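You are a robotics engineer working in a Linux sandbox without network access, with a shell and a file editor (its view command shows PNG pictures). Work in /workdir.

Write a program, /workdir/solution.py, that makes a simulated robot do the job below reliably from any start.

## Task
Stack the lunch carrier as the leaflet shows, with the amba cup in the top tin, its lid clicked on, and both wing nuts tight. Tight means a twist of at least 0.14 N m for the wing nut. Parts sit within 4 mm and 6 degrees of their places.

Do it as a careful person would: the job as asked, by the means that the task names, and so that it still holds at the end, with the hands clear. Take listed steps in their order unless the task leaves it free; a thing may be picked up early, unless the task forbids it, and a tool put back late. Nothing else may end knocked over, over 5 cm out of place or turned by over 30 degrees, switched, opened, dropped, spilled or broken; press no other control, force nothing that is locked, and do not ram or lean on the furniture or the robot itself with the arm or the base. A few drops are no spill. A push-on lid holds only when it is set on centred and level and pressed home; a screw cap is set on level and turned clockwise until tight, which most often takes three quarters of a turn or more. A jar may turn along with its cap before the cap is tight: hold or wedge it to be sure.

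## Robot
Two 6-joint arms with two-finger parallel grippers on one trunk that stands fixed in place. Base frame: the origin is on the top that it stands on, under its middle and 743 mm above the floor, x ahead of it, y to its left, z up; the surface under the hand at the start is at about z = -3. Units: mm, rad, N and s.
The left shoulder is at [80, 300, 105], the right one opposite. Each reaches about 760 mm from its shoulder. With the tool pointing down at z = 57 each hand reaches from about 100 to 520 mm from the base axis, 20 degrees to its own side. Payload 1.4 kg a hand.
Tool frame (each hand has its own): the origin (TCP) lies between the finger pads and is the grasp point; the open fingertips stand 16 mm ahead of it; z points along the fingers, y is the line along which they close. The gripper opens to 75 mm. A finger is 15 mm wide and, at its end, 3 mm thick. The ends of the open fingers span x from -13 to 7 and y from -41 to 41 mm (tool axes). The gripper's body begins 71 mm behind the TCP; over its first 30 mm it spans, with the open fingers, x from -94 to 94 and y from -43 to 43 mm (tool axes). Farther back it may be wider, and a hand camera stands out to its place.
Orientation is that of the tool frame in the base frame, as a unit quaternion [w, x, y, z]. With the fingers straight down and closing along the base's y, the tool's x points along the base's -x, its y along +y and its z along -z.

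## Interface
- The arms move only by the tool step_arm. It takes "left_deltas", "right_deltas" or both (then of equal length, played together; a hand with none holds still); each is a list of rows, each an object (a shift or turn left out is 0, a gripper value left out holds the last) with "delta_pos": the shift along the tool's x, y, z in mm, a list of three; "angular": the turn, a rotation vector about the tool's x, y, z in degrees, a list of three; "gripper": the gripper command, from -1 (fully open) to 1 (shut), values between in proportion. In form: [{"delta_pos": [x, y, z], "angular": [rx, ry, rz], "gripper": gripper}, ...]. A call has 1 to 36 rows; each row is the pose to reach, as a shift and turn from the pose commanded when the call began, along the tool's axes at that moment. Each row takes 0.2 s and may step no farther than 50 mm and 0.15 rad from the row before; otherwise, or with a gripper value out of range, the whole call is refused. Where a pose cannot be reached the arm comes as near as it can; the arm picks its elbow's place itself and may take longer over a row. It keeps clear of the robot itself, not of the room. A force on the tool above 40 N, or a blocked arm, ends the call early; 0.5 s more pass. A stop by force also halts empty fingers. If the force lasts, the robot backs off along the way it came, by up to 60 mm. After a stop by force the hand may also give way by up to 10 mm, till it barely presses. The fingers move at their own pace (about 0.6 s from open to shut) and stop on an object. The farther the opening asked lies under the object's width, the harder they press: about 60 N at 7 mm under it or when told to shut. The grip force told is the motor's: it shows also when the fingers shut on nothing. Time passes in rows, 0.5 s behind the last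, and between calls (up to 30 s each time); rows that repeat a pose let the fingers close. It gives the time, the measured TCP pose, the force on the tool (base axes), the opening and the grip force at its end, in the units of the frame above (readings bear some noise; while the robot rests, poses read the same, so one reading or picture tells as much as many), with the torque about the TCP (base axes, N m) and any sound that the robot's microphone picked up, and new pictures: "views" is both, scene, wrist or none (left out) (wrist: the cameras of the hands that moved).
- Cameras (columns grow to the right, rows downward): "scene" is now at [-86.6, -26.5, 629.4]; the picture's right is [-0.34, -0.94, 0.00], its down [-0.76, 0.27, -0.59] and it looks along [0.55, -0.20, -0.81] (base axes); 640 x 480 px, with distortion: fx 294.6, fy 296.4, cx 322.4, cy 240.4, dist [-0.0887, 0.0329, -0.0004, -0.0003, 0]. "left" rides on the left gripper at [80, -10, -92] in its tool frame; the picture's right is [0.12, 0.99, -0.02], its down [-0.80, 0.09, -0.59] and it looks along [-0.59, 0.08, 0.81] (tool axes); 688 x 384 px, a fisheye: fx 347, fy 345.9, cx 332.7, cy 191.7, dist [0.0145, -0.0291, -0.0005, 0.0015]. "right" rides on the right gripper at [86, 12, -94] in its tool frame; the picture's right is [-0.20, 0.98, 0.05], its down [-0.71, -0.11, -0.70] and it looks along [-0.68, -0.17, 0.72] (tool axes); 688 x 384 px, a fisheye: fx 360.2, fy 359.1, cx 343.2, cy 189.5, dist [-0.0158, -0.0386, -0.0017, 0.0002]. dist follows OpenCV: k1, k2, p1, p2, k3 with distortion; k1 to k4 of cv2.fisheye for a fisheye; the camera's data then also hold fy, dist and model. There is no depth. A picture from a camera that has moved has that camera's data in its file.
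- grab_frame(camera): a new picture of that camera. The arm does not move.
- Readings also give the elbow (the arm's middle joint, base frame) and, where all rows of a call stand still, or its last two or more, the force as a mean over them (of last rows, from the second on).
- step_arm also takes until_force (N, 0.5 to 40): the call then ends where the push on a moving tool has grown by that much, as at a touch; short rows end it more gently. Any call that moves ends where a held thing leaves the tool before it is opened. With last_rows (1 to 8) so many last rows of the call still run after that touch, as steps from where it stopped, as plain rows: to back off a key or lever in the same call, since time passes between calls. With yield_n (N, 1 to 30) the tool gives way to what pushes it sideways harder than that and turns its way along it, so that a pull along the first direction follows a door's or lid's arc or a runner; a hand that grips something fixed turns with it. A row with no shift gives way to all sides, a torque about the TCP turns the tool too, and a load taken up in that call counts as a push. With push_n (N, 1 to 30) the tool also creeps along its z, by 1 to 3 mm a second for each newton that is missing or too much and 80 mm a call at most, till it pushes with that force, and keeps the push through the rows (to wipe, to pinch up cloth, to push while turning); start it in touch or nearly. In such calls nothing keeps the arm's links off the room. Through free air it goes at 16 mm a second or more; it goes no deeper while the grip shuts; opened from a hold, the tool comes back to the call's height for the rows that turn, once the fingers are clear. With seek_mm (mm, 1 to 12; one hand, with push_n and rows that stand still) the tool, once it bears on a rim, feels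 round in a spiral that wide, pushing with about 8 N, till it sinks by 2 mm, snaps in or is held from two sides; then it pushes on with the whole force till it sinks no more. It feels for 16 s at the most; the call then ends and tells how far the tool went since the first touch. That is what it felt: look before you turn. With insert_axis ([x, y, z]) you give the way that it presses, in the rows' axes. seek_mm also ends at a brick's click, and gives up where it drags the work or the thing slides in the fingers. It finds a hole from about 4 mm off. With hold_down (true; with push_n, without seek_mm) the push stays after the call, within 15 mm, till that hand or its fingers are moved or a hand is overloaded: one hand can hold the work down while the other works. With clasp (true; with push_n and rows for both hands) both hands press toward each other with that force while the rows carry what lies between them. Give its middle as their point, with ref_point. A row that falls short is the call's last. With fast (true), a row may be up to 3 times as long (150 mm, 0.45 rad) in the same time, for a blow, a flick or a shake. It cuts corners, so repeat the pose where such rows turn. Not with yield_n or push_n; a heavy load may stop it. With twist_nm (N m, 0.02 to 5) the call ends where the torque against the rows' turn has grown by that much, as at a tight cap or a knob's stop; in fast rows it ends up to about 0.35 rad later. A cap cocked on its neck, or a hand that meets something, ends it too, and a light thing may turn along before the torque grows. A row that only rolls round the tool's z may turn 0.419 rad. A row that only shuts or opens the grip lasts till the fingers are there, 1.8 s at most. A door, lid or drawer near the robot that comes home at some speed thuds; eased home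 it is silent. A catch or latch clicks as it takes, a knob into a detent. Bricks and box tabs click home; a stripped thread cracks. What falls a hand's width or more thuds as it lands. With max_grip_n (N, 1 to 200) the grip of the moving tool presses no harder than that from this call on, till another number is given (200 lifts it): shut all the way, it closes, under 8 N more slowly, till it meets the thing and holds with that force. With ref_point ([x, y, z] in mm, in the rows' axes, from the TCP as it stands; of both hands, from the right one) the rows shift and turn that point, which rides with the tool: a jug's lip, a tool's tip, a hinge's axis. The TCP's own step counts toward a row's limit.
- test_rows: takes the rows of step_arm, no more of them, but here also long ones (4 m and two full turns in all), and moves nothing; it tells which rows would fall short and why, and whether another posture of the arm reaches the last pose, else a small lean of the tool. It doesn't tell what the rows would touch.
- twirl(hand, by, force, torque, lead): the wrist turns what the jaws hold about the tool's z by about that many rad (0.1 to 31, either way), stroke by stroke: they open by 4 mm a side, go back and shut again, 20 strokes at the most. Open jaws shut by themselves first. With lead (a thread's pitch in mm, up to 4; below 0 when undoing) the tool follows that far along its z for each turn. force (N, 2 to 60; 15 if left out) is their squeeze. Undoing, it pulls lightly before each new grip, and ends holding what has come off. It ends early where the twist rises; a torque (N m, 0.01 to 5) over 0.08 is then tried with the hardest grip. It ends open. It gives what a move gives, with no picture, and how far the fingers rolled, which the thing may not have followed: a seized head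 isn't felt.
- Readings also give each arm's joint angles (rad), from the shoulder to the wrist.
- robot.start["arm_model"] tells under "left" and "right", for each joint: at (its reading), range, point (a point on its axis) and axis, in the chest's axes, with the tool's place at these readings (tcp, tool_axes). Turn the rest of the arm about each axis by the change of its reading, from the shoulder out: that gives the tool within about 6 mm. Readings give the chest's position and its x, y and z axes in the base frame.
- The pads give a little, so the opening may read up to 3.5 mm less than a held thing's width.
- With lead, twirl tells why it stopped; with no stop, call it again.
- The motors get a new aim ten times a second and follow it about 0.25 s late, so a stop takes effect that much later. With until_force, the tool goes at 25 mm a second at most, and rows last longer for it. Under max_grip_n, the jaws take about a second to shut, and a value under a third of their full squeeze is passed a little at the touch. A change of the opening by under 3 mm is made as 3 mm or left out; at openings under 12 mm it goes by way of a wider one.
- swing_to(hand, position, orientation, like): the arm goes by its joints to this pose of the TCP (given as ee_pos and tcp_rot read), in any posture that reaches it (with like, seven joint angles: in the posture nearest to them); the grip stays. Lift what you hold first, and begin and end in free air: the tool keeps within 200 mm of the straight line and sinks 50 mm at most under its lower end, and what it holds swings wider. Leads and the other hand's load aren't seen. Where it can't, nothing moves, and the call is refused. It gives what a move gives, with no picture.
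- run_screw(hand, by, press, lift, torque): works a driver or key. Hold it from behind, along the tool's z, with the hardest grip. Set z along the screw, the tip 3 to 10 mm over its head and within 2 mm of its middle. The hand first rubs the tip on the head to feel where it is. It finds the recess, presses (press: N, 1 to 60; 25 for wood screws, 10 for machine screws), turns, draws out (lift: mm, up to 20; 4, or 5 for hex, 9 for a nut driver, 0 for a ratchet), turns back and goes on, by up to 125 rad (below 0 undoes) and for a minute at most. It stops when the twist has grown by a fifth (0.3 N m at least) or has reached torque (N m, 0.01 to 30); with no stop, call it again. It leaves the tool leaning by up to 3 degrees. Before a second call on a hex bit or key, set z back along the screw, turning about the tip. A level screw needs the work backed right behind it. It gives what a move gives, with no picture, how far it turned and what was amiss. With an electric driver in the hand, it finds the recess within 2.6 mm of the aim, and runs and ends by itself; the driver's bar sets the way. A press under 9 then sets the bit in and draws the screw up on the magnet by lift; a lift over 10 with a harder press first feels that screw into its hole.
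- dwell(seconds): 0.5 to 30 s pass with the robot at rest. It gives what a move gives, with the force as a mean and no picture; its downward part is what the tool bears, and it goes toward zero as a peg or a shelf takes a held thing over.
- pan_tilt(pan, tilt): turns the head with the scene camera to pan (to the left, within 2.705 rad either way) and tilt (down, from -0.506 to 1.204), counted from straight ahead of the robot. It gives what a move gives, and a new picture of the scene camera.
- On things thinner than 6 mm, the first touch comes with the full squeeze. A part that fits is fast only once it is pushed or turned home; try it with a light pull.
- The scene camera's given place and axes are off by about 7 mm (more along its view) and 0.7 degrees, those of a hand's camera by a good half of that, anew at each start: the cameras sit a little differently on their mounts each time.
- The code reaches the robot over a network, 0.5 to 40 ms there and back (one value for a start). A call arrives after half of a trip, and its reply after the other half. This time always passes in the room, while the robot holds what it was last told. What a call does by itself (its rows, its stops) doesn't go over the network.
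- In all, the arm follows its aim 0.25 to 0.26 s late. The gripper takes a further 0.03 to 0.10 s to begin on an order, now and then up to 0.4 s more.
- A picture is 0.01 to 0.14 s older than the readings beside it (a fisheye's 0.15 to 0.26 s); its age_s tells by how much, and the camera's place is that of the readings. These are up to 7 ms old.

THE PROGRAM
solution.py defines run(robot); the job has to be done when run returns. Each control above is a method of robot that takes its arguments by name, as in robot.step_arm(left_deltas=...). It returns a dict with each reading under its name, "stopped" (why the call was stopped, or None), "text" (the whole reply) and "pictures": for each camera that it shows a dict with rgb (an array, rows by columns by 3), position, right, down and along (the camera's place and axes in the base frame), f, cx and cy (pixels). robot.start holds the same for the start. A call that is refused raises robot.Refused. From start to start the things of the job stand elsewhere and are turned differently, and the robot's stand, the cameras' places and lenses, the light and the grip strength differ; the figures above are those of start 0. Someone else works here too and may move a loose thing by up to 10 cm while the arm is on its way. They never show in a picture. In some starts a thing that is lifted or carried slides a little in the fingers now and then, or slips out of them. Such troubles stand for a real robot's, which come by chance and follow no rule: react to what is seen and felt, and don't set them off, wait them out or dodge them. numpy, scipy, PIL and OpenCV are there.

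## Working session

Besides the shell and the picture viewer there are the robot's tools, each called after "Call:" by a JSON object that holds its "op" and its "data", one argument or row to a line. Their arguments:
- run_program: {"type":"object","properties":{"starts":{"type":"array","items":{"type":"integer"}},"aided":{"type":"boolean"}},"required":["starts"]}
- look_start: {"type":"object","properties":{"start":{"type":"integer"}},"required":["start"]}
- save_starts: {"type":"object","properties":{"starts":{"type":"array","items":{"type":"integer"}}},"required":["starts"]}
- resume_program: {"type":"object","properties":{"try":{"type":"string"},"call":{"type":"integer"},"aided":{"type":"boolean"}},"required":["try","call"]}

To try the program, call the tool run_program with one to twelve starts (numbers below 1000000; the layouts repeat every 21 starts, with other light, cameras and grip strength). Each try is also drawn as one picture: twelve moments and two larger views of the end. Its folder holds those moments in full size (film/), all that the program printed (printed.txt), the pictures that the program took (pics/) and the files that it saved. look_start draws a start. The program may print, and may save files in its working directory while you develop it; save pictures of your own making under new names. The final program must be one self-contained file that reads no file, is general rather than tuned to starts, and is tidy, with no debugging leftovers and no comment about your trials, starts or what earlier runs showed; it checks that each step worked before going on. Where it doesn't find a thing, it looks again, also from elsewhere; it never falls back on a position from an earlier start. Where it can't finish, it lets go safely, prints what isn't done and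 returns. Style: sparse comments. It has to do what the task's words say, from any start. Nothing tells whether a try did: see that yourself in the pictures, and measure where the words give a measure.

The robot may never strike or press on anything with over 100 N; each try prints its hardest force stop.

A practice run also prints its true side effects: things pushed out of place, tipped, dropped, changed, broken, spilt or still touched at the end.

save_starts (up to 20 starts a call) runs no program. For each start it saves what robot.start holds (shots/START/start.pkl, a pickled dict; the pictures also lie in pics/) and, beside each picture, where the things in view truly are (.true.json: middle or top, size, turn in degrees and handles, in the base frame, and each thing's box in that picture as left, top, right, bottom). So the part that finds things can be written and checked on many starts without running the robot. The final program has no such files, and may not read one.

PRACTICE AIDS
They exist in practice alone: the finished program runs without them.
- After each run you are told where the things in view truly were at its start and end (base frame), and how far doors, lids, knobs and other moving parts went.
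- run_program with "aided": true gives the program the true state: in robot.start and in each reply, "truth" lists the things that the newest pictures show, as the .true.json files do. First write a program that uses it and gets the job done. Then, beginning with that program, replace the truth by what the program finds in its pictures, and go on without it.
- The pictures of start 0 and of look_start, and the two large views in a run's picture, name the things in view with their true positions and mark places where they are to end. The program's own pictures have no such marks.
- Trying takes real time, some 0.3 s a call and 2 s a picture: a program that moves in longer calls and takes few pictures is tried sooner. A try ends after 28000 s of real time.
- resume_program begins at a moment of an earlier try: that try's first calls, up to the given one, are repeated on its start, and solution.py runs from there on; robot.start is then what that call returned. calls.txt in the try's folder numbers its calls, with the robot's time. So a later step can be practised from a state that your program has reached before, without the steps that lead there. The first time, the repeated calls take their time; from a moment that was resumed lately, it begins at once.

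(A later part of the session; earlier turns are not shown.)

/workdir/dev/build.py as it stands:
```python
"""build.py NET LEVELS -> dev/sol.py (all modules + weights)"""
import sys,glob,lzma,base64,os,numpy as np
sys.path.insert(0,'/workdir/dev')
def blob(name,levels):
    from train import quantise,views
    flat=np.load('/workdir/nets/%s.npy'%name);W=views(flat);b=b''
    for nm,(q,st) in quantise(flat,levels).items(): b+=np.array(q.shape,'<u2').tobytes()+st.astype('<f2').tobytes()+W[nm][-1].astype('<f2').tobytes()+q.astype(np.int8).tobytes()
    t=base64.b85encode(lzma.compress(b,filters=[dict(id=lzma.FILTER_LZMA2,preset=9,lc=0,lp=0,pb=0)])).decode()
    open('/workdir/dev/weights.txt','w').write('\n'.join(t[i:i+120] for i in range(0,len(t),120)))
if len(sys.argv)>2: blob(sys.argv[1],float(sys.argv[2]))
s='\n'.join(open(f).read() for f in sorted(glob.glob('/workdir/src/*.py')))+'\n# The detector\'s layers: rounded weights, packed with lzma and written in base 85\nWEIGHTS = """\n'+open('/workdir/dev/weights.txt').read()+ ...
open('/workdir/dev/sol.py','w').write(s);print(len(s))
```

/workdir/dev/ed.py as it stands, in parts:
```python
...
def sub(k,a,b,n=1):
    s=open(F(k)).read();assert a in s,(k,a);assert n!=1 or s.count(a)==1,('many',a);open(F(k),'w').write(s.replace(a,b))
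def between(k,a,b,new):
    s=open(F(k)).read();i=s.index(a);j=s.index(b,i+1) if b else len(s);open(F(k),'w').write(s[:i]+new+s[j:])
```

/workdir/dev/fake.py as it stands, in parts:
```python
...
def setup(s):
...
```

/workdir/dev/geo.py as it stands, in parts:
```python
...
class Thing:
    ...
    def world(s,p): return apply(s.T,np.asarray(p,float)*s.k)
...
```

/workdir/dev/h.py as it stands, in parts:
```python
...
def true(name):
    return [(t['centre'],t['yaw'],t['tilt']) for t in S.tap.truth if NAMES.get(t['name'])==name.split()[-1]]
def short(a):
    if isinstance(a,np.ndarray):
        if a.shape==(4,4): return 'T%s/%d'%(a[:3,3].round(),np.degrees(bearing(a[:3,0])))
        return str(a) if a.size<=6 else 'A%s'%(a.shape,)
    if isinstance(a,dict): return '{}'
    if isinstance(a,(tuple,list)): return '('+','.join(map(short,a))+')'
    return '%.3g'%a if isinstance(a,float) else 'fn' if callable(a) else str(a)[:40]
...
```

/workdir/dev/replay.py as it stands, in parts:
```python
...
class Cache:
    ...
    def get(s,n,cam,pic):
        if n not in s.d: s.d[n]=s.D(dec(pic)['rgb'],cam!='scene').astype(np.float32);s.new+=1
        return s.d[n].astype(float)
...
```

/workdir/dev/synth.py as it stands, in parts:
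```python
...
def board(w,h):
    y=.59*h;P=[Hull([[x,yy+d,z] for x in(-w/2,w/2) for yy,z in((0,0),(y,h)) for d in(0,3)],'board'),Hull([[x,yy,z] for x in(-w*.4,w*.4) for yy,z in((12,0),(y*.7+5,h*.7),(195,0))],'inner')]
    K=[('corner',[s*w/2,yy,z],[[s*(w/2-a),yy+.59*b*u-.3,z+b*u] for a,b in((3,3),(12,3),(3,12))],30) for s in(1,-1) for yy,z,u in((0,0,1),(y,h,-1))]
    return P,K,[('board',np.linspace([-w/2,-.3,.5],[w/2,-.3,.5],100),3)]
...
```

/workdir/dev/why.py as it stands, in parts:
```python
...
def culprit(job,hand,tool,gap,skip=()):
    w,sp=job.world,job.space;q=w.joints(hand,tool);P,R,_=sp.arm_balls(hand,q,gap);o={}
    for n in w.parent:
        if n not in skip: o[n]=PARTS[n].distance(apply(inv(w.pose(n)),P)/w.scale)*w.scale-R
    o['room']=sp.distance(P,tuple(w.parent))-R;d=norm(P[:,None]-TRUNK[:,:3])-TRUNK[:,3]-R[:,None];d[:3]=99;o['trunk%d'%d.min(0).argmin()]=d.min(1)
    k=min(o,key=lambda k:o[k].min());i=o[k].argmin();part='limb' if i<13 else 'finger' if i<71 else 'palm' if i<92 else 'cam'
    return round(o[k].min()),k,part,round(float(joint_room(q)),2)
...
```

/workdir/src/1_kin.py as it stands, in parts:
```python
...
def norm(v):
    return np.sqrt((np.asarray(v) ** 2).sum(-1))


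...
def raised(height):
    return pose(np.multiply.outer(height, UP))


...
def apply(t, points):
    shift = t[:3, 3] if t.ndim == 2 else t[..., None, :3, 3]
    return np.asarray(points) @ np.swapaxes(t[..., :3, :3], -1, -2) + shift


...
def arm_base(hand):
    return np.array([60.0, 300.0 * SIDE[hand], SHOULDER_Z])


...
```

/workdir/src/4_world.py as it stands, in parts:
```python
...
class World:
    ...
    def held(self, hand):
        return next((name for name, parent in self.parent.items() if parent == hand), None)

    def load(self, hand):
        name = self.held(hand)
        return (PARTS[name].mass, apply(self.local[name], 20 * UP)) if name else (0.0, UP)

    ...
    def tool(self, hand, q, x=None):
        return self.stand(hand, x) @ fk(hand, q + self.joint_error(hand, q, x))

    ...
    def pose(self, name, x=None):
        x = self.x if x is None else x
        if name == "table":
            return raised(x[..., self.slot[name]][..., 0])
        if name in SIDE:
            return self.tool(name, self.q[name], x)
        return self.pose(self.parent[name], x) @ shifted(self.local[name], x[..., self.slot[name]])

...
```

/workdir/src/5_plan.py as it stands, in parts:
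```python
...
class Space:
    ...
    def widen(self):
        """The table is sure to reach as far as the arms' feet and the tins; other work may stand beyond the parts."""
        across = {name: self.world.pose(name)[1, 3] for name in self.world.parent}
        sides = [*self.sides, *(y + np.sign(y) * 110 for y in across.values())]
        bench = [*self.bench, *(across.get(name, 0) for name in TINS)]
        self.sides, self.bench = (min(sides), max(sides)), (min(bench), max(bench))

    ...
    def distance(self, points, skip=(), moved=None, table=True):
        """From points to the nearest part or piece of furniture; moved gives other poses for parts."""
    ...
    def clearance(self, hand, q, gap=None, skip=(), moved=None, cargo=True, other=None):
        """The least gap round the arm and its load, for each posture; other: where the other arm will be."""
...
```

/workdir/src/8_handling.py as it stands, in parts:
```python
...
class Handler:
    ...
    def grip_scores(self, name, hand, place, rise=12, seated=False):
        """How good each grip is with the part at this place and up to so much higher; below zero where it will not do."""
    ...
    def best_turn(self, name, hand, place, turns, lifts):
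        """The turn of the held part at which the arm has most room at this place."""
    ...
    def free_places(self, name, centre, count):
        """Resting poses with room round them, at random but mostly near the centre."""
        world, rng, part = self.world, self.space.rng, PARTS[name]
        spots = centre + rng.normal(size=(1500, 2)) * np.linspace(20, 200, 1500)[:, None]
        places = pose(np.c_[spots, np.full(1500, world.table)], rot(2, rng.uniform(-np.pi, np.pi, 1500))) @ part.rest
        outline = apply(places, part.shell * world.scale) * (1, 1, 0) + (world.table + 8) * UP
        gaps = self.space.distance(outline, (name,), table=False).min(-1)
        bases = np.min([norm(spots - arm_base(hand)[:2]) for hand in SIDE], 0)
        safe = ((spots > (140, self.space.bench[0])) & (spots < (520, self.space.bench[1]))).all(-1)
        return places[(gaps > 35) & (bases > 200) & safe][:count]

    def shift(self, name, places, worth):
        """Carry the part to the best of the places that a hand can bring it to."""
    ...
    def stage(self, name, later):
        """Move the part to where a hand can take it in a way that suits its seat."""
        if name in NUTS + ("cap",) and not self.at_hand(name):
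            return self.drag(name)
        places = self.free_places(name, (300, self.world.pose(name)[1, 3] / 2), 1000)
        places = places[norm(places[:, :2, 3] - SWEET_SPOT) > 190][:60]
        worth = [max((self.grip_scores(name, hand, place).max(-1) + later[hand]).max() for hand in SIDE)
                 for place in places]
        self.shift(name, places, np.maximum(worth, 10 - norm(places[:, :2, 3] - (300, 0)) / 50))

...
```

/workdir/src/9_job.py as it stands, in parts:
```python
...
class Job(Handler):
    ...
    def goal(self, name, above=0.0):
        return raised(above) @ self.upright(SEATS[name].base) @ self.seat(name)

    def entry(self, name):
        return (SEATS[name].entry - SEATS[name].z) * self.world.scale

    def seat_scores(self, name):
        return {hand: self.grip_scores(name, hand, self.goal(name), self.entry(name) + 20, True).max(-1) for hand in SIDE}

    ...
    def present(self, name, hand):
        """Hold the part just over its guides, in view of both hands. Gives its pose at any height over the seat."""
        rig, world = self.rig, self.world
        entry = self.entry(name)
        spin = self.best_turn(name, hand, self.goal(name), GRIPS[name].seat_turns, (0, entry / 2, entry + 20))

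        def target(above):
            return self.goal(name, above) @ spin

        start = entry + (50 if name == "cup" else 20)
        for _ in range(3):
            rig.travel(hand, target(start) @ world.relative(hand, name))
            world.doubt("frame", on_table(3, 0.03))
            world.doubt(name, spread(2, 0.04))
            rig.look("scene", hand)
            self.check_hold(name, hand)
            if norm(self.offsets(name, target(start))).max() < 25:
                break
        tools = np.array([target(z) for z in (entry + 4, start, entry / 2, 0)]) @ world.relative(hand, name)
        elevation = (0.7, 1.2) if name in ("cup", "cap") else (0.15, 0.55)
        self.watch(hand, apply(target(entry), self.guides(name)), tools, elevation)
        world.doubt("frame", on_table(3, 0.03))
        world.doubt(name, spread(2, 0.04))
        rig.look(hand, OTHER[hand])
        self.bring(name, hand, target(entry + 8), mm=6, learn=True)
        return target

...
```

```bash
cd /workdir; cat src/2_vision.py | cut -c1-220; cat dev/h.py dev/e8.py dev/fakes.sh
```

```text
# Cameras and the detector

TINS = ("red", "green", "blue", "cream")
POINT_CLASSES = TINS + ("ear", "tip", "foot", "frame", "knob", "eye", "gripend", "grip", "cup", "cap", "well",
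                        "nut", "wing", "hub", "finger", "block", "corner")
CLASSES = POINT_CLASSES + ("rim", "rod", "plate", "cuprim", "capedge", "board")


class Lens:
    def __init__(self, picture):
        self.focal = np.array([picture["f"], picture["fy"]])
        self.centre = np.array([picture["cx"], picture["cy"]])
        self.dist = picture["dist"]
        self.fisheye = picture["model"] == "fisheye"
        self.size = np.array(picture["rgb"].shape[1::-1])

    def pixel(self, p):
        k = self.dist
        if self.fisheye:
            r = norm(p[..., :2]) + 1e-9
            angle = np.arctan2(r, p[..., 2])
            u = np.minimum(angle, 1.3) ** 2
            flat = p[..., :2] * (angle * np.polyval([*k[3::-1], 1], u) / r)[..., None]
        else:
            x, y = np.moveaxis(p[..., :2] / np.maximum(p[..., 2:], 1e-3), -1, 0)
            u = np.minimum(x * x + y * y, 4)
            g = np.polyval([k[4], k[1], k[0], 1], u)
            flat = np.stack([x * g + 2 * k[2] * x * y + k[3] * (u + 2 * x * x),
                             y * g + 2 * k[3] * x * y + k[2] * (u + 2 * y * y)], -1)
        return flat * self.focal + self.centre

    def ray(self, pixel):
        flat = (pixel - self.centre) / self.focal
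        for _ in range(12):
            r = norm(flat)[..., None] + 1e-9
            angle = r if self.fisheye else np.arctan(r)
            ray = np.concatenate([flat * np.sin(angle) / r, np.cos(angle)], -1)
            flat = flat + (pixel - self.pixel(ray)) / self.focal
        return ray

    def shows(self, p, border=0):
        pixel = self.pixel(p)
        return (p[..., 2] > 0.53 * norm(p)) & ((pixel > border) & (pixel < self.size - border)).all(-1)


def camera_pose(picture):
    u, _, v = np.linalg.svd(np.stack([picture["right"], picture["down"], picture["along"]], 1))
    return pose(picture["position"], u @ v)


class Detector:
    """A small U-Net that marks the parts' key points and outlines."""
    DOWNWARD, UPWARD = (1, 2, 2, 2, 1), (1, 1, 2)

    def __init__(self):
        data, self.layers = lzma.decompress(base64.b85decode("".join(WEIGHTS.split()))), []
        while data:
            rows, columns = map(int, np.frombuffer(data, "<u2", 2))
            step, bias = np.frombuffer(data, "<f2", 2 * columns, 4).astype(np.float32).reshape(2, -1)
            codes = np.frombuffer(data, np.int8, rows * columns, 4 + 4 * columns).reshape(rows, columns)
            self.layers.append((codes * step, bias))
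            data = data[4 + (4 + rows) * columns:]

    @staticmethod
    def dense(x, layer):
        return (x.reshape(-1, x.shape[-1]) @ layer[0] + layer[1]).reshape(*x.shape[:-1], -1)

    @staticmethod
    def residual(x, layer):
        h, w, c = x.shape
        flat = np.pad(x, ((1, 2), (1, 1), (0, 0))).reshape(-1, c)
        out = sum(flat[k // 3 * (w + 2) + k % 3:][:h * (w + 2)] @ layer[0][k * c:k * c + c] for k in range(9))
        return np.maximum(x + out.reshape(h, w + 2, c)[:, :w] + layer[1], 0)

    def features(self, rgb):
        x = 2 * np.sqrt(np.pad(rgb, ((0, -rgb.shape[0] % 32), (0, -rgb.shape[1] % 32), (0, 0)))
                        / np.float32(rgb.mean() + 5)) - 2
        x = np.lib.stride_tricks.sliding_window_view(np.pad(x, ((1, 1), (1, 1), (0, 0)), "edge"), (4, 4, 3))
        x = x[::2, ::2].reshape(len(x) // 2 + 1, -1, 48)
        layers, skips = iter(self.layers), []
        for level, depth in enumerate(self.DOWNWARD):
            if level:
                h, w, c = x.shape
                x = x.reshape(h // 2, 2, w // 2, -1).swapaxes(1, 2).reshape(h // 2, w // 2, -1)
            x = np.maximum(self.dense(x, next(layers)), 0)
            for _ in range(depth):
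                x = self.residual(x, next(layers))
            skips.append(x)
        for skip, depth in zip(skips[-2::-1], self.UPWARD):
            x = self.dense(x, next(layers)).reshape(*x.shape[:2], 2, -1).swapaxes(1, 2).reshape(skip.shape)
            x = np.maximum(x + skip, 0)
            for _ in range(depth):
                x = self.residual(x, next(layers))
        return np.maximum(self.dense(x, next(layers)), 0)

    def __call__(self, rgb, upside_down):
        """Rows of class, column, row, score and spread in pixels."""
        features = self.features(rgb[::-1, ::-1] if upside_down else rgb)
        heat = 1 / (1 + np.exp(-np.clip(self.dense(features, self.layers[-2]), -20, 20)))
        row, column, kind = np.nonzero(heat > 0.15)
        if not len(row):
            return np.zeros((0, 5))
        vote = self.dense(features[row, column], self.layers[-1]).reshape(len(row), -1, 3)[np.arange(len(row)), kind]
        pixel = np.c_[column, row] * 4 + 1.5 + 3 * vote[:, :2]
        if upside_down:
            pixel = np.array(rgb.shape[1::-1]) - 1 - pixel
        score, spread = heat[row, column, kind], np.exp(vote[:, 2])
        votes = np.c_[kind, pixel, score, spread]
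        on_curve = kind >= len(POINT_CLASSES)
        found = [*votes[on_curve & (score > 0.5) & (norm(vote[:, :2]) < 0.6)]]
        free = ~on_curve
        peaks = np.nonzero(free & (score > 0.25) & (score == maximum_filter(heat, (3, 3, 1))[row, column, kind]))[0]
        for i in peaks[np.argsort(-score[peaks])]:
            if free[i]:
                near = free & (kind == kind[i]) & (norm(pixel - pixel[i]) < 2.5 + 1.5 * spread[i])
                centre = np.average(pixel[near], 0, (score[near] / spread[near]) ** 2)
                found.append([kind[i], *centre, score[i], spread[i]])
                free &= ~near
        return np.reshape(found, (-1, 5))

"""Dev harness: taps the robot, traces the job, compares with the truth."""
import os;os.environ['OPENBLAS_NUM_THREADS']='1'
import sys,pickle,time,functools,traceback,types
import sol
from sol import *
np.set_printoptions(precision=1,suppress=True,linewidth=190)
NAMES={'red stew tin':'red','green dolma tin':'green','blue rice tin':'blue','cream salad tin':'cream','carrier frame':'frame','steel carrier lid':'lid','carrier handle':'handle','amba cup':'cup','yellow cup lid':'cap','wing nut':'nut','peg block':'block','lunch carrier leaflet':'board'}
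MID={'frame':110.35,'lid':15,'handle':25.5,'cup':13.5,'cap':4.7,'nut':9.2,'second nut':9.2,'block':16,**dict.fromkeys(TINS,23)}
class S: trouble=0;oracle=0;inner=0;tap=None;job=None;depth=0;out=None;t0=time.time()
def log(*a):
    if S.out is None: S.out=open('trace.txt','w')
    print('%4d %6.1f'%(S.tap.n,S.tap.t),'.'*S.depth+' '.join(map(str,a)).replace('\n',''),file=S.out,flush=True)
class Tap:
    def __init__(s,robot):
        s.r=robot;s.start=robot.start;s.Refused=robot.Refused;s.n=0;s.t=0;s.truth=[];s.all={};S.tap=s;s.run=os.path.basename(os.getcwd())
        os.makedirs('/tmp/data/logs',exist_ok=True);s.f=open('/tmp/data/logs/%s.pkl'%s.run,'wb');s.take('start',{},robot.start)
    def dump(s,*e): pickle.dump(e,s.f);s.f.flush()
    def take(s,name,kw,r):
        import cv2
        s.t=r.get('t',s.t)
        if r.get('pictures'):
            s.truth=r.get('truth') or [];s.all.update({NAMES[t['name']]:t for t in s.truth if t['name'] in NAMES})
        e=dict(r);e['pictures']={c:{**p,'rgb':cv2.imencode('.png',p['rgb'],[cv2.IMWRITE_PNG_COMPRESSION,1])[1]} for c,p in (r.get('pictures') or {}).items()}
        s.dump('call',name,kw,e);return r
    def __getattr__(s,name):
        def f(**kw):
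            s.n+=1
            if s.n>int(open("/tmp/data/LIMIT").read()) or os.path.exists('/tmp/data/STOP'): raise SystemError('call limit')
            try: r=getattr(s.r,name)(**kw)
            except s.Refused as e: log('REFUSED',name,e);raise
            s.take(name,kw,r)
            extra=[l for l in r['text'].split('\n') if l and not l.startswith(('t:','left_','right_','chest','head','pics/','picture','left joints allow','right joints allow'))] if name!='grab_frame' else []
            if r.get('stopped') or extra: log('!',name,r.get('stopped') or '',' | '.join(extra)[:260])
            return r
        return f
def err(world,name):
    c=[t for t in S.tap.truth if NAMES.get(t['name'])==name.split()[-1]]
    if not c or name not in world.parent: return None
    T=world.pose(name);p=apply(T,MID[name]*world.scale*UP);t=min(c,key=lambda t:norm(p-t['centre']))
    return np.r_[p-t['centre'],0 if name in('cup','cap','lid') else wrap(np.degrees(bearing(T[:3,0]))-t['yaw'],180)]
def errs(world,names=None): return ' '.join('%s%s'%(n,err(world,n)) for n in names or world.parent if err(world,n) is not None)
def true(name):
    return [(t['centre'],t['yaw'],t['tilt']) for t in S.tap.truth if NAMES.get(t['name'])==name.split()[-1]]
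def short(a):
    if isinstance(a,np.ndarray):
        if a.shape==(4,4): return 'T%s/%d'%(a[:3,3].round(),np.degrees(bearing(a[:3,0])))
        return str(a) if a.size<=6 else 'A%s'%(a.shape,)
    if isinstance(a,dict): return '{}'
    if isinstance(a,(tuple,list)): return '('+','.join(map(short,a))+')'
    return '%.3g'%a if isinstance(a,float) else 'fn' if callable(a) else str(a)[:40]
def traced(cls,name):
    f=getattr(cls,name)
    @functools.wraps(f)
    def g(self,*a,**k):
        log(name,*map(short,a),*['%s=%s'%(x,short(v)) for x,v in k.items()]);S.depth+=1
        try: r=f(self,*a,**k)
        except Trouble as e:
            if not hasattr(e,'told'): e.told=1;S.trouble+=1;log('TROUBLE',e)
            raise
        finally: S.depth-=1
        if r is not None and not isinstance(r,dict): log(' ->',short(r))
        return r
    setattr(cls,name,g)
DESIGN={'frame':(156,120,220.7),'red':(157,112,46),'handle':(157,96,51),'lid':(112,112,30),'block':(110,44,22)}
def oracle(w,truth):
    rows=[];nuts=[t for t in truth if t['name']=='wing nut'];pairs=[(NAMES[t['name']],t) for t in truth if NAMES.get(t['name']) in PARTS and t['name']!='wing nut']
    d=lambda n,t:norm(apply(w.pose(n),9*UP)-t['centre']) if n in w.parent else 60
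    if len(nuts)==2: pairs+=min([list(zip(NUTS,o)) for o in(nuts,nuts[::-1])],key=lambda z:sum(d(*a) for a in z))
    elif nuts: pairs+=[min([(n,nuts[0]) for n in NUTS],key=lambda a:d(*a))]
    for n,t in pairs:
        y=np.radians(t['yaw'])
        if n not in w.parent or w.parent[n]=='table' and(norm(apply(w.pose(n),MID[n]*w.scale*UP)-t['centre'])>20 or n not in('cup','cap','lid') and abs(wrap(bearing(w.pose(n)[:3,0])-y,2*np.pi if n in NUTS else np.pi))>.3):
            w.lay(n,t['centre'],y,5,.1)
            if t['foot_top_z'][0]>w.table+5 or n=='block': w.doubt(n,spread((0,0,10),0))
    def f(x):
        o=[]
        for n,t in pairs:
            T=w.pose(n,x);k=x[:,w.slot['scale']];o+=[T[:,:3,3]+T[:,:3,2]*MID[n]*k-t['centre']]
            if n not in('cup','cap','lid'): o+=[wrap(np.degrees(bearing(T[:,:3,0]))-t['yaw'],180)[:,None]]
            if n in DESIGN: o+=[(k*DESIGN[n]-t['size']).mean(-1,keepdims=True)]
            if t['tilt']==0: o+=[np.degrees(T[:,:2,2])]
        return np.hstack(o)
    if not pairs: return
    for it in range(2):
        e=f(np.vstack([w.x,w.x+1e-5*np.eye(len(w.x))]));J=((e[1:]-e[0])/1e-5).T;x0=w.x.copy()
        for j,e0 in zip(J,e[0]):
            r=e0+j@(w.x-x0);Pj=w.cov@j;v=j@Pj
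            if v>.12 or abs(r)>.65: w.x=w.x-Pj*r/(v+.1);w.cov=w.cov-np.outer(Pj,Pj)/(v+.1)
        bad=[n for n,t in pairs if np.abs(err(w,n)).max()>1.1]
        if not bad or it: break
        for n in bad: w.doubt(n,spread(1.5,.02))
_see=World.see
def see(self,camera,picture,*a,**k):
    S.inner+=1
    if S.oracle: oracle(self,S.tap.truth)
    r=_see(self,camera,picture,*a,**k);S.inner-=1
    S.tap.dump('see',camera,dict(camera=self.camera(camera),poses={n:self.pose(n) for n in [*self.parent,*SIDE]},parent=dict(self.parent),scale=self.scale,table=self.table,seen=r))
    focus=[n for n in self.parent if n in getattr(S,'focus',()) or self.parent[n] in SIDE]
    log('see',camera,' '.join('%s:%.1f'%(n[:5],v) for n,v in r.items() if v>.2),'|',errs(self,focus) if focus else '')
    if S.oracle: r={n:max(v,1.6*(err(self,n) is not None)) for n,v in r.items()}
    return r
World.see=see
def op(name):
    f=getattr(World,name)
    def g(self,*a):
        if S.tap and not S.inner: S.tap.dump('op',name,() if name=='read' else a)
        if S.tap and S.inner==1 and not S.oracle and name in('doubt','lay') and sys._getframe(1).f_code.co_name in('reconsider','discover'): log('JUMP',a[0],a[1][:2] if name=='lay' else '')
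        S.inner+=1
        try: return f(self,*a)
        finally: S.inner-=1
    setattr(World,name,g)
for n in 'read attach thread settle doubt forget lay put'.split(): op(n)
_sup=World.supposing
@contextmanager
def supposing(self):
    S.inner+=1
    with _sup(self): yield
    S.inner-=1
World.supposing=supposing
QUIET={'rise','misgivings','at_hand','crowding','approach','seat','holds','check_hold','lift_for','take_scores','strokes','heard','site_worth','park','park_both','upright','entry','seat_scores','opening','upright_frame','goal','guides','offsets','grip_scores','nearest_turn','note','sag','send','follow','past_slack','look','bring'}
for cls in (Job,Rig):
    for c in cls.__mro__[:-1]:
        for n,f in list(vars(c).items()):
            if isinstance(f,types.FunctionType) and n not in QUIET and not n.startswith('_'): traced(c,n)
def checkpoint(job):
    os.makedirs('/tmp/data/ckpt',exist_ok=True);r,d=job.rig.robot,job.world.detect;job.rig.robot=job.world.detect=None
    pickle.dump(job,open('/tmp/data/ckpt/%s_%d.pkl'%(S.tap.run.replace('_start','.'),S.tap.n),'wb'));job.rig.robot,job.world.detect=r,d;log('CHECKPOINT')
def fresh(job,tap):
    class R: start=pickle.load(open('/workdir/shots/0/start.pkl','rb'))
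    new=Job(R)
    for a,b in((job,new),(job.rig,new.rig),(job.space,new.space),(job.world,new.world)):
        for k,v in vars(b).items(): vars(a).setdefault(k,v)
    job.space.widen()
def begin(robot,resume=None):
    tap=Tap(robot)
    if resume:
        job=pickle.load(open('/tmp/data/ckpt/%s.pkl'%resume,'rb'));job.rig.robot=tap;job.world.detect=Detector();fresh(job,tap);tap.n=int(resume.split('_')[1]);tap.dump('n',tap.n);tap.dump('cmd',job.rig.command)
    else: job=Job(tap)
    S.job=job;return job
def guarded(f):
    def run(robot):
        try: f(robot)
        except Exception: print(*[l for l in traceback.format_exc().split("\n") if l and not l.startswith("    ")][-4:],sep="\n")
        print('calls',S.tap.n,'cpu %.0f real %.0f'%(time.process_time(),time.time()-S.t0))
    return run
from h import *
@guarded
def run(robot):
    S.oracle=os.path.exists('/tmp/data/ORACLE');job=begin(robot);w=job.world
    job.survey()
    for text,name,action in job.steps():
        S.focus=(name,'frame');S.trouble=0;job.persist(name,action);checkpoint(job);log('DONE',text,true(name),true('frame'));print('%s%d%s'%(name[:2],S.tap.n,'!'*S.trouble),end=' ')
    job.recover()
#!/bin/bash
cd /workdir/dev; echo "${@:-$(seq 0 20)}" | tr ' ' '\n' | timeout 570 xargs -P2 -n1 python3 fake.py 2>&1 | sort -n | cut -c1-200
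```

```bash
cd /workdir/dev; cat surv.py | head -40; grep -n "corner" label.py synth.py | cut -c1-200; python3 - <<EOF
import json,glob
for s in range(21):
    for f in glob.glob('/workdir/shots/%d/pics/*scene*.true.json'%s)[:1]:
        d=json.load(open(f)); d=d if isinstance(d,list) else d.get('things',d)
        print(s,[(t['size'],t['yaw'],t['centre']) for t in d if 'leaflet' in t['name']])
EOF
```

```text
from replay import *
for run in sys.argv[1:]:
    B=next((t for e in events(run) if e[0]=='call' for t in e[3].get('truth') or [] if t['name']=='lunch carrier leaflet'),None)
    for n,job,e,seen in replay(run,14): pass
    w=job.world;o=''
    if B:
        T=pose(B['centre'],rot(2,np.radians(B['yaw'])));p=apply(inv(T),w.board_points);p[:,1]=np.abs(p[:,1])-B['size'][1]/2;p=p[np.abs(p[:,1])<25];a=B['size'][0]/2
        o='%d ends%s y%.0f w%d'%(len(p),(np.percentile(p[:,0],(.5,99.5))*(-1,1)-a).astype(int),np.median(p[:,1]),2*a)
    print(run,o,*['no '+n for n in PARTS if n not in w.parent],*['%s:%d'%(n,norm((w.pose(n)-P)[:2,3])) for n,P in e[2]['poses'].items() if n in w.parent and norm((w.pose(n)-P)[:2,3])>14],end=' | ')
synth.py:32:    K=[('corner',[s*w/2,yy,z],[[s*(w/2-a),yy+.59*b*u-.3,z+b*u] for a,b in((3,3),(12,3),(3,12))],30) for s in(1,-1) for yy,z,u in((0,0,1),(y,h,-1))]
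0 [([426.0, 195.0, 269.0], -85.0, [637.0, -207.0, 132.0])]
1 [([406.0, 186.0, 257.0], -98.0, [610.0, -185.0, 123.0])]
2 [([429.0, 197.0, 271.0], -121.0, [579.0, -110.0, 127.0])]
3 []
4 []
5 [([418.0, 192.0, 264.0], -87.0, [626.0, 66.0, 126.0])]
6 [([409.0, 188.0, 258.0], -88.0, [630.0, 357.0, 120.0])]
7 [([435.0, 199.0, 275.0], -80.0, [547.0, 337.0, 134.0])]
8 [([444.0, 203.0, 280.0], -93.0, [610.0, 55.0, 134.0])]
9 []
10 [([455.0, 209.0, 287.0], -89.0, [572.0, 226.0, 142.0])]
11 [([392.0, 180.0, 248.0], -77.0, [668.0, -17.0, 115.0])]
12 [([390.0, 179.0, 246.0], -94.0, [620.0, -24.0, 115.0])]
13 [([408.0, 187.0, 258.0], -104.0, [610.0, -91.0, 123.0])]
14 [([431.0, 198.0, 273.0], -98.0, [680.0, 66.0, 135.0])]
15 [([423.0, 194.0, 267.0], -86.0, [647.0, -53.0, 126.0])]
16 [([388.0, 178.0, 245.0], -82.0, [582.0, 332.0, 119.0])]
17 [([390.0, 179.0, 246.0], -90.0, [663.0, -197.0, 121.0])]
18 []
19 []
20 [([388.0, 178.0, 245.0], -89.0, [656.0, -24.0, 121.0])]
```

```bash
cd /workdir/dev; cat ed.py; python3 - <<'EOF'
from ed import *
between('5','''        hidden = max(self.WIDEST_BOARD''','''        self.board = place @ pose(((low''','''        x, y, _ = apply(inv(place), np.reshape([self.world.pose(name)[:3, 3] for name in self.world.parent], (-1, 3))).T
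        self.board, ends = None, []
        for end, s in ((low, -1), (high, 1)):
            sight = np.linspace(apply(place, (end + 20 * s, 0, 5)), self.world.head[:3, 3], 60)
            hidden = high - low < 370 or self.distance(sight[sight[:, 0] < 770], table=False).min() < 8
            most = 10 + hidden * max(self.WIDEST_BOARD - (high - low), 0)
            ends.append(end + s * np.clip(np.min(s * (x - end) - 42, where=(y > -25) & (s * x > 0), initial=most), 5, most))
        low, high = ends
''')
EOF
sed -n '/def find_board/,/def route/p' ../src/5_plan.py; python3 build.py; ./fakes.sh 0 1 2 3 4 5 6 7 8 9
```

```text
import glob
def F(k): return glob.glob('/workdir/src/%s_*.py'%k)[0] if isinstance(k,int) else '/workdir/dev/'+k
def sub(k,a,b,n=1):
    s=open(F(k)).read();assert a in s,(k,a);assert n!=1 or s.count(a)==1,('many',a);open(F(k),'w').write(s.replace(a,b))
def between(k,a,b,new):
    s=open(F(k)).read();i=s.index(a);j=s.index(b,i+1) if b else len(s);open(F(k),'w').write(s[:i]+new+s[j:])
    def find_board(self):
        """Fit the leaflet's foot line; its ends may be hidden, but no part lies under it."""
        points = self.world.board_points[:, :2]
        if len(points) < 20:
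            return
        a, b = points[self.rng.integers(len(points), size=(2, 300))]
        across = (b - a)[:, ::-1] * (1, -1) / (norm(b - a)[:, None] + 1e-9)
        inside = (np.abs(((points - a[:, None]) * across[:, None]).sum(-1)) < 12) & (norm(b - a) > 40)[:, None]
        points = points[inside[inside.sum(-1).argmax()]]
        if len(points) < 20:
            return
        middle = points.mean(0)
        back = np.linalg.svd(points - middle, full_matrices=False)[2][1]
        place = pose((*middle, self.world.table), rot(2, bearing(back * np.sign(back @ middle)) - np.pi / 2))
        low, high = np.percentile((points - middle) @ place[:2, 0], (0.5, 99.5))
        hidden = max(self.WIDEST_BOARD - (high - low), 0) + 8
        x, y, _ = apply(inv(place), np.reshape([self.world.pose(name)[:3, 3] for name in self.world.parent], (-1, 3))).T
        low, high = (end + s * np.clip(np.min(s * (x - end) - 42, where=(y > -25) & (s * x > 0), initial=hidden), 5, hidden)
                     for end, s in ((low, -1), (high, 1)))
        self.board = place @ pose(((low + high) / 2, 0, 0)), (high - low) / 2

    def route(self, hand, goal, gap=None, margin=22):
401725
0  770 picks 3 [314. -20.] 89 cpu43 
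1  740 picks 1 [314.  20.] 89 cpu32 
2  747 picks 2 [358.  40.] 89 cpu36 
3  837 picks 4 [292.  60.] 89 cpu46 
4  742 picks 1 [292.  60.] 89 cpu25 
5  794 picks 3 [314.  -0.] 89 cpu57 
6  751 picks 2 [292. -40.] 89 cpu39 
7  809 picks 3 [270.  40.] 89 cpu57 
8 li91!! 838 picks 4 [314.  20.] 89 cpu60 {'no free way for the left arm'}
9  751 picks 1 [336.  60.] 89 cpu35 Traceback (most recent call last):
  File "<stdin>", line 2, in <module>
  File "/workdir/dev/ed.py", line 6, in between
    s=open(F(k)).read();i=s.index(a);j=s.index(b,i+1) if b else len(s);open(F(k),'w').write(s[:i]+new+s[j:])
      ~~~~^^^^^^
FileNotFoundError: [Errno 2] No such file or directory: '/workdir/dev/5'
```

```bash
cd /workdir/dev; python3 - <<'EOF'
from ed import *
between(5,'''        hidden = max(self.WIDEST_BOARD''','''        self.board = place @ pose(((low''','''        x, y, _ = apply(inv(place), np.reshape([self.world.pose(name)[:3, 3] for name in self.world.parent], (-1, 3))).T
        self.board, ends = None, []
        for end, s in ((low, -1), (high, 1)):
            sight = np.linspace(apply(place, (end + 20 * s, 0, 5)), self.world.head[:3, 3], 60)
            hidden = high - low < 370 or self.distance(sight[sight[:, 0] < 770], table=False).min() < 8
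            most = 10 + hidden * max(self.WIDEST_BOARD - (high - low), 0)
            ends.append(end + s * np.clip(np.min(s * (x - end) - 42, where=(y > -25) & (s * x > 0), initial=most), 5, most))
        low, high = ends
''')
EOF
python3 build.py; cat fake.py; ls -la /tmp/data/noway* ; cat why.py
```

```text
401985
"""Planner check with a perfect fake robot: fake.py starts..."""
from h import *
import json,glob,h
def truth(s):
    T={}
    for f in glob.glob('/workdir/shots/%d/pics/*.true.json'%s):
        for t in json.load(open(f))['things']:
            if t['name'] in NAMES: T[NAMES[t['name']],tuple(t['centre'])]=t
    return list(T.values())
ALL=dict.fromkeys(PARTS,3.)
def send(self,hand,postures,gap=None,**k):
    w=self.world;S.tap.n+=1
    if np.isnan(postures).any(): raise Trouble('out of reach')
    if gap is not None:
        f=sys._getframe()
        while gap==0 and f.f_code.co_name not in('pick','stroke','steady','drag'): f=f.f_back
        w.gap[hand]=gap or (GRIPS[f.f_locals['name']].width*w.scale if f.f_code.co_name=='pick' else 20*(f.f_code.co_name!='drag'))
    return {}
def follow(self,hand,postures,rest=2,learn=False,**k):
    w=self.world;send(self,hand,postures,**k);before=w.pose(hand);w.q[hand]=postures[-1];n=w.held(hand)
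    if sys._getframe(1).f_code.co_name=='wind':
        a=-step_between(before,w.pose(hand))[5];S.turned[n]+=a;w.local[n]=w.local[n]@raised(-a*.155);return {hand+'_moment':(0,0,.09+.5*max(S.turned[n]-S.seat,0))}
    return {}
Rig.reaches=lambda *a:True;Rig.send=send;Rig.follow=follow;Rig.anchor=lambda s,hd:s.adrift.discard(hd)
def look(s,*a):
    S.tap.n+=len(a);return ALL
FB=Space.find_board;Rig.look=look;Rig.gaze=lambda s,*a:look(s,1);Rig.push=lambda s,*a:setattr(s,'sounds','snap');Space.find_board=lambda s:0;Handler.search=lambda s,n:0
_rel=Handler.release
def release(s,name,hand,parent):
    _rel(s,name,hand,parent)
    if parent!='table': s.world.local[name][2,3]=s.seat(name)[2,3]
Handler.release=release
_route=Space.route
def route(s,*a,**k):
    try: return _route(s,*a,**k)
    except NoWay:
        d=s.world.detect;s.world.detect=None;pickle.dump((s,a,k),open('/tmp/data/noway_%s_%d.pkl'%(S.out.name.split('start')[1].split('/')[0],S.tap.n),'wb'));s.world.detect=d;raise
Space.route=route
def setup(s):
    class R: start=pickle.load(open('/workdir/shots/%d/start.pkl'%(s%21),'rb'))
    S.tap=types.SimpleNamespace(n=0,t=0,truth=truth(s%21),dump=lambda *a:None);os.makedirs('/tmp/data/fake/999_start%d'%s,exist_ok=True);S.out=open('/tmp/data/fake/999_start%d/trace.txt'%s,'w');S.turned=dict.fromkeys(NUTS,0.);S.seat=5
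    job=Job(R);w=job.world;oracle(w,S.tap.truth);oracle(w,S.tap.truth);job.space.rng=np.random.default_rng(s)
    for t in S.tap.truth:
        if 'leaflet' in t['name']:
            Rm=rot(2,np.radians(t['yaw']));c=np.array(t['centre']);Rm=Rm if Rm[:,1]@c>0 else Rm@rot(2,np.pi)
            B=pose((*(c-Rm[:,1]*t['size'][1]/2)[:2],w.table),Rm);w.board_points=apply(B,np.outer(np.linspace(-.48,.48,50)*t['size'][0],(1,0,0)));FB(job.space)
    return job
if __name__=='__main__':
  for s in map(int,sys.argv[1:]):
    job=setup(s);t0=time.process_time();o=[]
    try:
        job.survey()
        for text,name,action in job.steps():
            n=S.tap.n;S.trouble=0;job.persist(name,action);o.append('%s%d%s'%(name[:2],S.tap.n-n,'!'*S.trouble))
        job.recover()
    except Trouble as e: o.append('FAIL %s'%e)
    except Exception: o.append('FAIL '+' '.join([l for l in traceback.format_exc().split('\n') if l and not l.startswith('    ')][-2:]))
    T=open(S.out.name).read();F=job.world.pose('frame')
    print(s,' '.join(x for x in o if '!' in x or 'FAIL' in x),S.tap.n,'picks',T.count('.pick ')-10,F[:2,3].round(),int(np.degrees(bearing(F[:3,0]))%180),'cpu%d'%(time.process_time()-t0),set(l.split('TROUBLE ')[1] for l in T.split('\n') if 'TROUBLE' in l) or '',flush=True)
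-rw-r--r-- 1 agent agent 208596 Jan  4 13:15 /tmp/data/noway_8_371.pkl
-rw-r--r-- 1 agent agent 208594 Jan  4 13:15 /tmp/data/noway_8_399.pkl
from fake import *
def culprit(job,hand,tool,gap,skip=()):
    w,sp=job.world,job.space;q=w.joints(hand,tool);P,R,_=sp.arm_balls(hand,q,gap);o={}
    for n in w.parent:
        if n not in skip: o[n]=PARTS[n].distance(apply(inv(w.pose(n)),P)/w.scale)*w.scale-R
    o['room']=sp.distance(P,tuple(w.parent))-R;d=norm(P[:,None]-TRUNK[:,:3])-TRUNK[:,3]-R[:,None];d[:3]=99;o['trunk%d'%d.min(0).argmin()]=d.min(1)
    k=min(o,key=lambda k:o[k].min());i=o[k].argmin();part='limb' if i<13 else 'finger' if i<71 else 'palm' if i<92 else 'cam'
    return round(o[k].min()),k,part,round(float(joint_room(q)),2)
def why(job,n,place=None,seated=False):
    w=job.world;place=w.pose(n) if place is None else place
    for hand in SIDE:
        T=(place@GRIPS[n].tools(w.scale,seated)).reshape(-1,4,4);r=np.min([joint_room(w.joints(hand,raised(l)@T)) for l in(0,50)],0)
        L=sorted([(min(culprit(job,hand,raised(l)@t,job.opening(n))+(l,) for l in(0,25,50)),round(np.arccos(-t[2,2]),1)) for t in T[r>.03]])[::-1]
        print(n,hand,'room %.2f'%r.max(),len(L),' '.join('%d %s/%s r%.2f up%d lean%.1f;'%(*a,b) for a,b in L[:3]))
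```

```bash
cd /workdir/dev; grep -n -B8 -A3 TROUBLE /tmp/data/fake/999_start8/trace.txt | cut -c1-150 | head -30; python3 - <<'EOF'
from why import *
np.set_printoptions(precision=2)
sp,a,k=pickle.load(open('/tmp/data/noway_8_371.pkl','rb'));w=sp.world;hand,goal=a[:2]
print(a[2:],k,w.held(hand))
job=types.SimpleNamespace(world=w,space=sp)
for q in (w.q[hand],goal): print(q,short(w.tool(hand,q)),w.tool(hand,q)[:3,2],culprit(job,hand,w.tool(hand,q),w.gap[hand]),sp.clearance(hand,q))
print(short(w.pose(OTHER[hand])),{n:short(w.pose(n)) for n in w.parent})
for l in (10,25,50,100,180): print(l,[ (culprit(job,hand,raised(l)@w.tool(hand,q),w.gap[hand])) for q in (w.q[hand],goal)])
EOF
```

```text
359- 368    0.0 .....slide left T[239. 294.  67.]/99
360- 370    0.0 .. -> left
361- 370    0.0 ..face [314.1  19.8 165.6]
362- 371    0.0 ..insert lid left
363- 371    0.0 ...present lid left
364- 371    0.0 ....best_turn lid left T[314.  20. 166.]/-90 A(24, 4, 4) (0,2.47,24.9)
365- 371    0.0 .... -> T[0. 0. 0.]/-15
366- 371    0.0 ....travel left T[311.  23. 223.]/134
367: 371    0.0 .....TROUBLE no free way for the left arm
368- 371    0.0 .recover
369- 371    0.0 ..let_go
370- 371    0.0 ..put_aside lid left
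--
399- 396    0.0 .....slide left T[274. 322.  67.]/-87
400- 398    0.0 .. -> left
401- 398    0.0 ..face [314.1  19.8 165.6]
402- 399    0.0 ..insert lid left
403- 399    0.0 ...present lid left
404- 399    0.0 ....best_turn lid left T[314.  20. 166.]/-90 A(24, 4, 4) (0,2.47,24.9)
405- 399    0.0 .... -> T[0. 0. 0.]/-75
406- 399    0.0 ....travel left T[311.  23. 223.]/134
407: 399    0.0 .....TROUBLE no free way for the left arm
408- 399    0.0 .recover
409- 399    0.0 ..let_go
410- 399    0.0 ..put_aside lid left
(None,) {} lid
[ 0.16 -0.36  0.77 -0.42 -0.46 -1.55] T[239. 294.  67.]/99 [ 0.08 -0.44 -0.9 ] (-1, 'lid', 'finger', 0.38) 43.1605110593667
[-0.84  0.2  -0.34 -0.32  0.02  0.05] T[311.  23. 223.]/134 [ 0.31 -0.31 -0.9 ] (43, 'frame', 'finger', 0.29) 15.364608473294538
T[ 250. -480.  230.]/137 {'frame': 'T[314.  20.  -6.]/89', 'red': 'T[314.  20.   0.]/89', 'green': 'T[314.  20.  42.]/-90', 'blue': 'T[314.  20.  84.]/89', 'cream': 'T[314.  20. 125.]/-90', 'cup': 'T[314.  20. 132.]/-74', 'lid': 'T[240. 290.  35.]/-140', 'handle': 'T[ 207. -457.   -6.]/-117', 'cap': 'T[314.  20. 153.]/30', 'block': 'T[ 355. -363.    0.]/-109', 'nut': 'T[ 249. -187.    1.]/29', 'second nut': 'T[ 327. -263.    1.]/-157'}
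10 [(-1, 'lid', 'finger', 0.34), (47, 'frame', 'finger', 0.24)]
25 [(10, 'lid', 'finger', 0.28), (52, 'room', 'limb', 0.17)]
50 [(35, 'lid', 'finger', 0.18), (52, 'room', 'limb', 0.02)]Traceback (most recent call last):
  File "<stdin>", line 8, in <module>
  File "/workdir/dev/why.py", line 8, in culprit
    return round(o[k].min()),k,part,round(float(joint_room(q)),2)
           ~~~~~^^^^^^^^^^^^
ValueError: cannot convert float NaN to integer
```

```bash
cd /workdir/dev; python3 - <<'EOF'
from ed import *
sub(9,'''    def seat_scores(self, name):
        return {hand: self.grip_scores(name, hand, self.goal(name), self.entry(name) + 20, True).max(-1) for hand in SIDE}''','''    def hover(self, name):
        return self.entry(name) + (50 if name in ("cup", "lid") else 20)

    def seat_scores(self, name):
        return {hand: self.grip_scores(name, hand, self.goal(name), self.hover(name), True).max(-1) for hand in SIDE}''')
sub(9,'''        entry = self.entry(name)
        spin = self.best_turn(name, hand, self.goal(name), GRIPS[name].seat_turns, (0, entry / 2, entry + 20))''','''        entry, start = self.entry(name), self.hover(name)
        spin = self.best_turn(name, hand, self.goal(name), GRIPS[name].seat_turns, (0, entry / 2, start))''')
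sub(9,'''        start = entry + (50 if name == "cup" else 20)
''','')
sub('h.py',"QUIET={'rise',","QUIET={'hover','rise',")
EOF
python3 build.py; rm /tmp/data/noway*; ./fakes.sh 8 10 11 12 13 14 15 16 17 18 19 20
```

```text
402047
8 ca96! 809 picks 3 [314.  20.] 89 cpu46 {'no free way for the right arm'}
10 fr64!!!! 778 picks 2 [314.  -0.] 89 cpu41 {'there is no way to move the blue'}
11  729 picks 0 [349. -30.] 86 cpu27 
12  730 picks 1 [314.  60.] 89 cpu26 
13  753 picks 1 [314.  20.] 89 cpu40 
14  774 picks 3 [314.  40.] 89 cpu49 
15  756 picks 1 [336. -20.] 89 cpu41 
16  752 picks 2 [336.  20.] 89 cpu29 
17  781 picks 3 [336. -40.] 89 cpu41 
18 se55! 825 picks 3 [292.  60.] 89 cpu38 {'no place to look from'}
19  784 picks 2 [314.  20.] 89 cpu31 
20  749 picks 2 [314.  20.] 89 cpu27 
```

```bash
cd /workdir/dev; for s in 8 10 18; do grep -m1 -B9 -A1 TROUBLE /tmp/data/fake/999_start$s/trace.txt | cut -c1-130; done; python3 - <<'EOF'
from why import *
np.set_printoptions(precision=2)
sp,a,k=pickle.load(open(glob.glob('/tmp/data/noway_8_*.pkl')[0],'rb'));w=sp.world;hand,goal=a[:2]
print(a[2:],k,w.held(hand))
job=types.SimpleNamespace(world=w,space=sp)
for q in (w.q[hand],goal): print(q,short(w.tool(hand,q)),w.tool(hand,q)[:3,2],culprit(job,hand,w.tool(hand,q),w.gap[hand]),sp.clearance(hand,q))
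print(short(w.pose(OTHER[hand])),{n:short(w.pose(n)) for n in w.parent})
job=setup(10);w=job.world;job.space.widen();print({n:short(w.pose(n)) for n in w.parent},job.space.bench,short(job.space.board[0]),job.space.board[1])
EOF
```

```text
 296    0.0 ..........slide right T[ 584. -276.   22.]/-170 5 learn=True
 298    0.0 .........jaws right 0 max_grip_n=40
 299    0.0 ......... -> 31.7
 300    0.0 .........withdraw right [0. 0. 1.] 40
 300    0.0 ..........slide right T[ 584. -275.   61.]/-169
 302    0.0 ........set_down nut right T[158. 105.   1.]/17
 302    0.0 .........best_turn nut right T[158. 105.   1.]/17 A(2, 4, 4) (0,25)
 302    0.0 ......... -> T[0. 0. 0.]/0
 302    0.0 .........travel right T[162.  86.  37.]/-72
 302    0.0 ..........TROUBLE no free way for the right arm
 302    0.0 ......recover
  13    0.0 .place_frame
  13    0.0 ..fetch_away blue
  13    0.0 ...persist blue fn
  13    0.0 ....locate blue None
  13    0.0 .....face [396.  -18.   -1.3]
  14    0.0 ....stage blue {}
  14    0.0 .....free_places blue (300,-9) 1000
  14    0.0 ..... -> A(273, 4, 4)
  14    0.0 .....shift blue [] []
  14    0.0 ......TROUBLE there is no way to move the blue
  14    0.0 ....recover
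 651    0.0 .. -> right
 651    0.0 ..face [292.1 128.5 218.3]
 652    0.0 ..insert second nut right
 652    0.0 ...present second nut right
 652    0.0 ....best_turn second nut right T[292. 128. 218.]/-90 A(36, 4, 4) (0,3.16,26.3)
 652    0.0 .... -> T[0. 0. 0.]/-170
 652    0.0 ....travel right T[280. 127. 263.]/-169
 655    0.0 ....watch right [[292.1 128.5 224.6]] A(4, 4, 4) (0.15,0.55)
 655    0.0 .....go_and_see left [[292.1 128.5 224.6]] 150 (0.15,0.55) [123.8  10.4  29.5] A(5, 6)
 655    0.0 ......TROUBLE no place to look from
 657    0.0 ....slide right T[280. 127. 251.]/-169 mm=6 learn=True
(None,) {} nut
[ 0.04  0.91 -0.8  -0.48  0.05  0.12] T[ 584. -275.   61.]/-169 [ 0.36  0.06 -0.93] (-1, 'nut', 'finger', 0.15) 38.50871941610465
[ 1.28  0.38  0.14 -0.85  0.21  0.56] T[162.  86.  37.]/-72 [-0.11  0.35 -0.93] (29, 'room', 'finger', 0.62) 28.06345346497606
T[250. 480. 230.]/-137 {'frame': 'T[314.  20.  -6.]/89', 'red': 'T[314.  20.   0.]/89', 'green': 'T[314.  20.  42.]/-90', 'blue': 'T[314.  20.  84.]/89', 'cream': 'T[314.  20. 125.]/-90', 'cup': 'T[314.  20. 132.]/-105', 'lid': 'T[240. 290.  -6.]/-140', 'handle': 'T[ 207. -457.   -6.]/-117', 'cap': 'T[ 584. -271.   -6.]/-20', 'block': 'T[ 355. -363.    0.]/-109', 'nut': 'T[ 603. -272.   50.]/-80', 'second nut': 'T[ 327. -263.    1.]/-157'}
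{'frame': 'T[248. 143.  -1.]/61', 'red': 'T[203. 373.  -1.]/-82', 'green': 'T[379. 405.  -1.]/-101', 'blue': 'T[396. -18.  -1.]/130', 'cream': 'T[123. -59.  -1.]/-87', 'cup': 'T[ 295. -200.   -1.]/105', 'lid': 'T[ 30. 512.  -1.]/-2', 'handle': 'T[311. 597.  -1.]/-57', 'cap': 'T[ 378. -329.   -1.]/-159', 'block': 'T[ 429. -181.   -6.]/-37', 'nut': 'T[ 305. -254.    5.]/-38', 'second nut': 'T[ 426. -127.    5.]/-176'} (-330.0, np.float64(405.0)) T[468. 224.  -1.]/-89 238.78399999999993
```

```bash
cd /workdir/dev; python3 - <<'EOF'
from ed import *
sub(8,'''        world, rng, part = self.world, self.space.rng, PARTS[name]
        spots = centre + rng.normal(size=(1500, 2)) * np.linspace(20, 200, 1500)[:, None]
        places = pose(np.c_[spots, np.full(1500, world.table)], rot(2, rng.uniform(-np.pi, np.pi, 1500))) @ part.rest
        outline = apply(places, part.shell * world.scale) * (1, 1, 0) + (world.table + 8) * UP
        gaps = self.space.distance(outline, (name,), table=False).min(-1)
        bases = np.min([norm(spots - arm_base(hand)[:2]) for hand in SIDE], 0)
        safe = ((spots > (140, self.space.bench[0])) & (spots < (520, self.space.bench[1]))).all(-1)
        return places[(gaps > 35) & (bases > 200) & safe][:count]
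''','''        world, space, part = self.world, self.space, PARTS[name]
        spots = centre + space.rng.normal(size=(5000, 2)) * np.linspace(4, 17, 5000)[:, None] ** 2
        bases = np.min([norm(spots - arm_base(hand)[:2]) for hand in SIDE], 0)
        spots = spots[((spots > (140, space.bench[0])) & (spots < (520, space.bench[1]))).all(-1) & (bases > 200)]
        yaws = space.rng.uniform(-np.pi, np.pi, len(spots))
        places = pose(np.c_[spots, np.full(len(spots), world.table)], rot(2, yaws)) @ part.rest
        outline = apply(places, part.shell * world.scale) * (1, 1, 0) + (world.table + 8) * UP
        return places[space.distance(outline, (name,), table=False).min(-1) > 30][:count]
''')
sub(8,'''        places = self.free_places(name, (300, self.world.pose(name)[1, 3] / 2), 1000)
        places = places[norm(places[:, :2, 3] - SWEET_SPOT) > 190][:60]
''','''        here = self.world.pose(name)[:2, 3]
        places = self.free_places(name, (300, here[1] / 2), 2000)
        places = places[norm(places[:, :2, 3] - SWEET_SPOT) > 190][:80]
''')
sub(8,'''        self.shift(name, places, np.maximum(worth, 10 - norm(places[:, :2, 3] - (300, 0)) / 50))''','''        spots = places[:, :2, 3]
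        self.shift(name, places, np.maximum(worth, 15 - norm(spots - (300, 0)) / 40) - norm(spots - here) / 150)''')
EOF
python3 build.py; rm /tmp/data/noway*; ./fakes.sh 8 10 0 3 5 7 17 18 19 14
```

```text
402129
0  771 picks 3 [336. -20.] 89 cpu47 
3  838 picks 4 [292.  60.] 89 cpu40 
5  773 picks 2 [314.  -0.] 89 cpu41 
7  809 picks 3 [270.  40.] 89 cpu43 
8  803 picks 3 [314.  20.] 89 cpu39 
10  762 picks 2 [314.  -0.] 89 cpu36 
14  786 picks 3 [314.  40.] 89 cpu48 
17  781 picks 3 [336. -40.] 89 cpu43 
18  827 picks 3 [292.  60.] 89 cpu40 
19  784 picks 2 [314.  20.] 89 cpu32 
```

```bash
cd /workdir; rm /tmp/data/ORACLE; tail -3 /tmp/data/mem.log; sort -k3 -n /tmp/data/mem.log | tail -2; free -m; cat dev/janitor.sh; tail -3 train_d.log; df -h /tmp | tail -1
```

```text
13:23 2907
13:24 2913
13:25 2946
13:24 2913
13:25 2946
               total        used        free      shared  buff/cache   available
Mem:            3984         760        1629          17        1868        3224
Swap:              0           0           0
#!/bin/bash
while true; do find /workdir/runs/*/pics -type f -mmin +1 -delete 2>/dev/null; free -m | awk '/Mem/{print strftime("%H:%M"),$7}' >> /tmp/data/mem.log; sleep 60; done
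0.04 step 500 heat 0.668 curve 0.402 pt 2.15 cv 0.93
/dev/vda        252G   18G   64G  22% /
```

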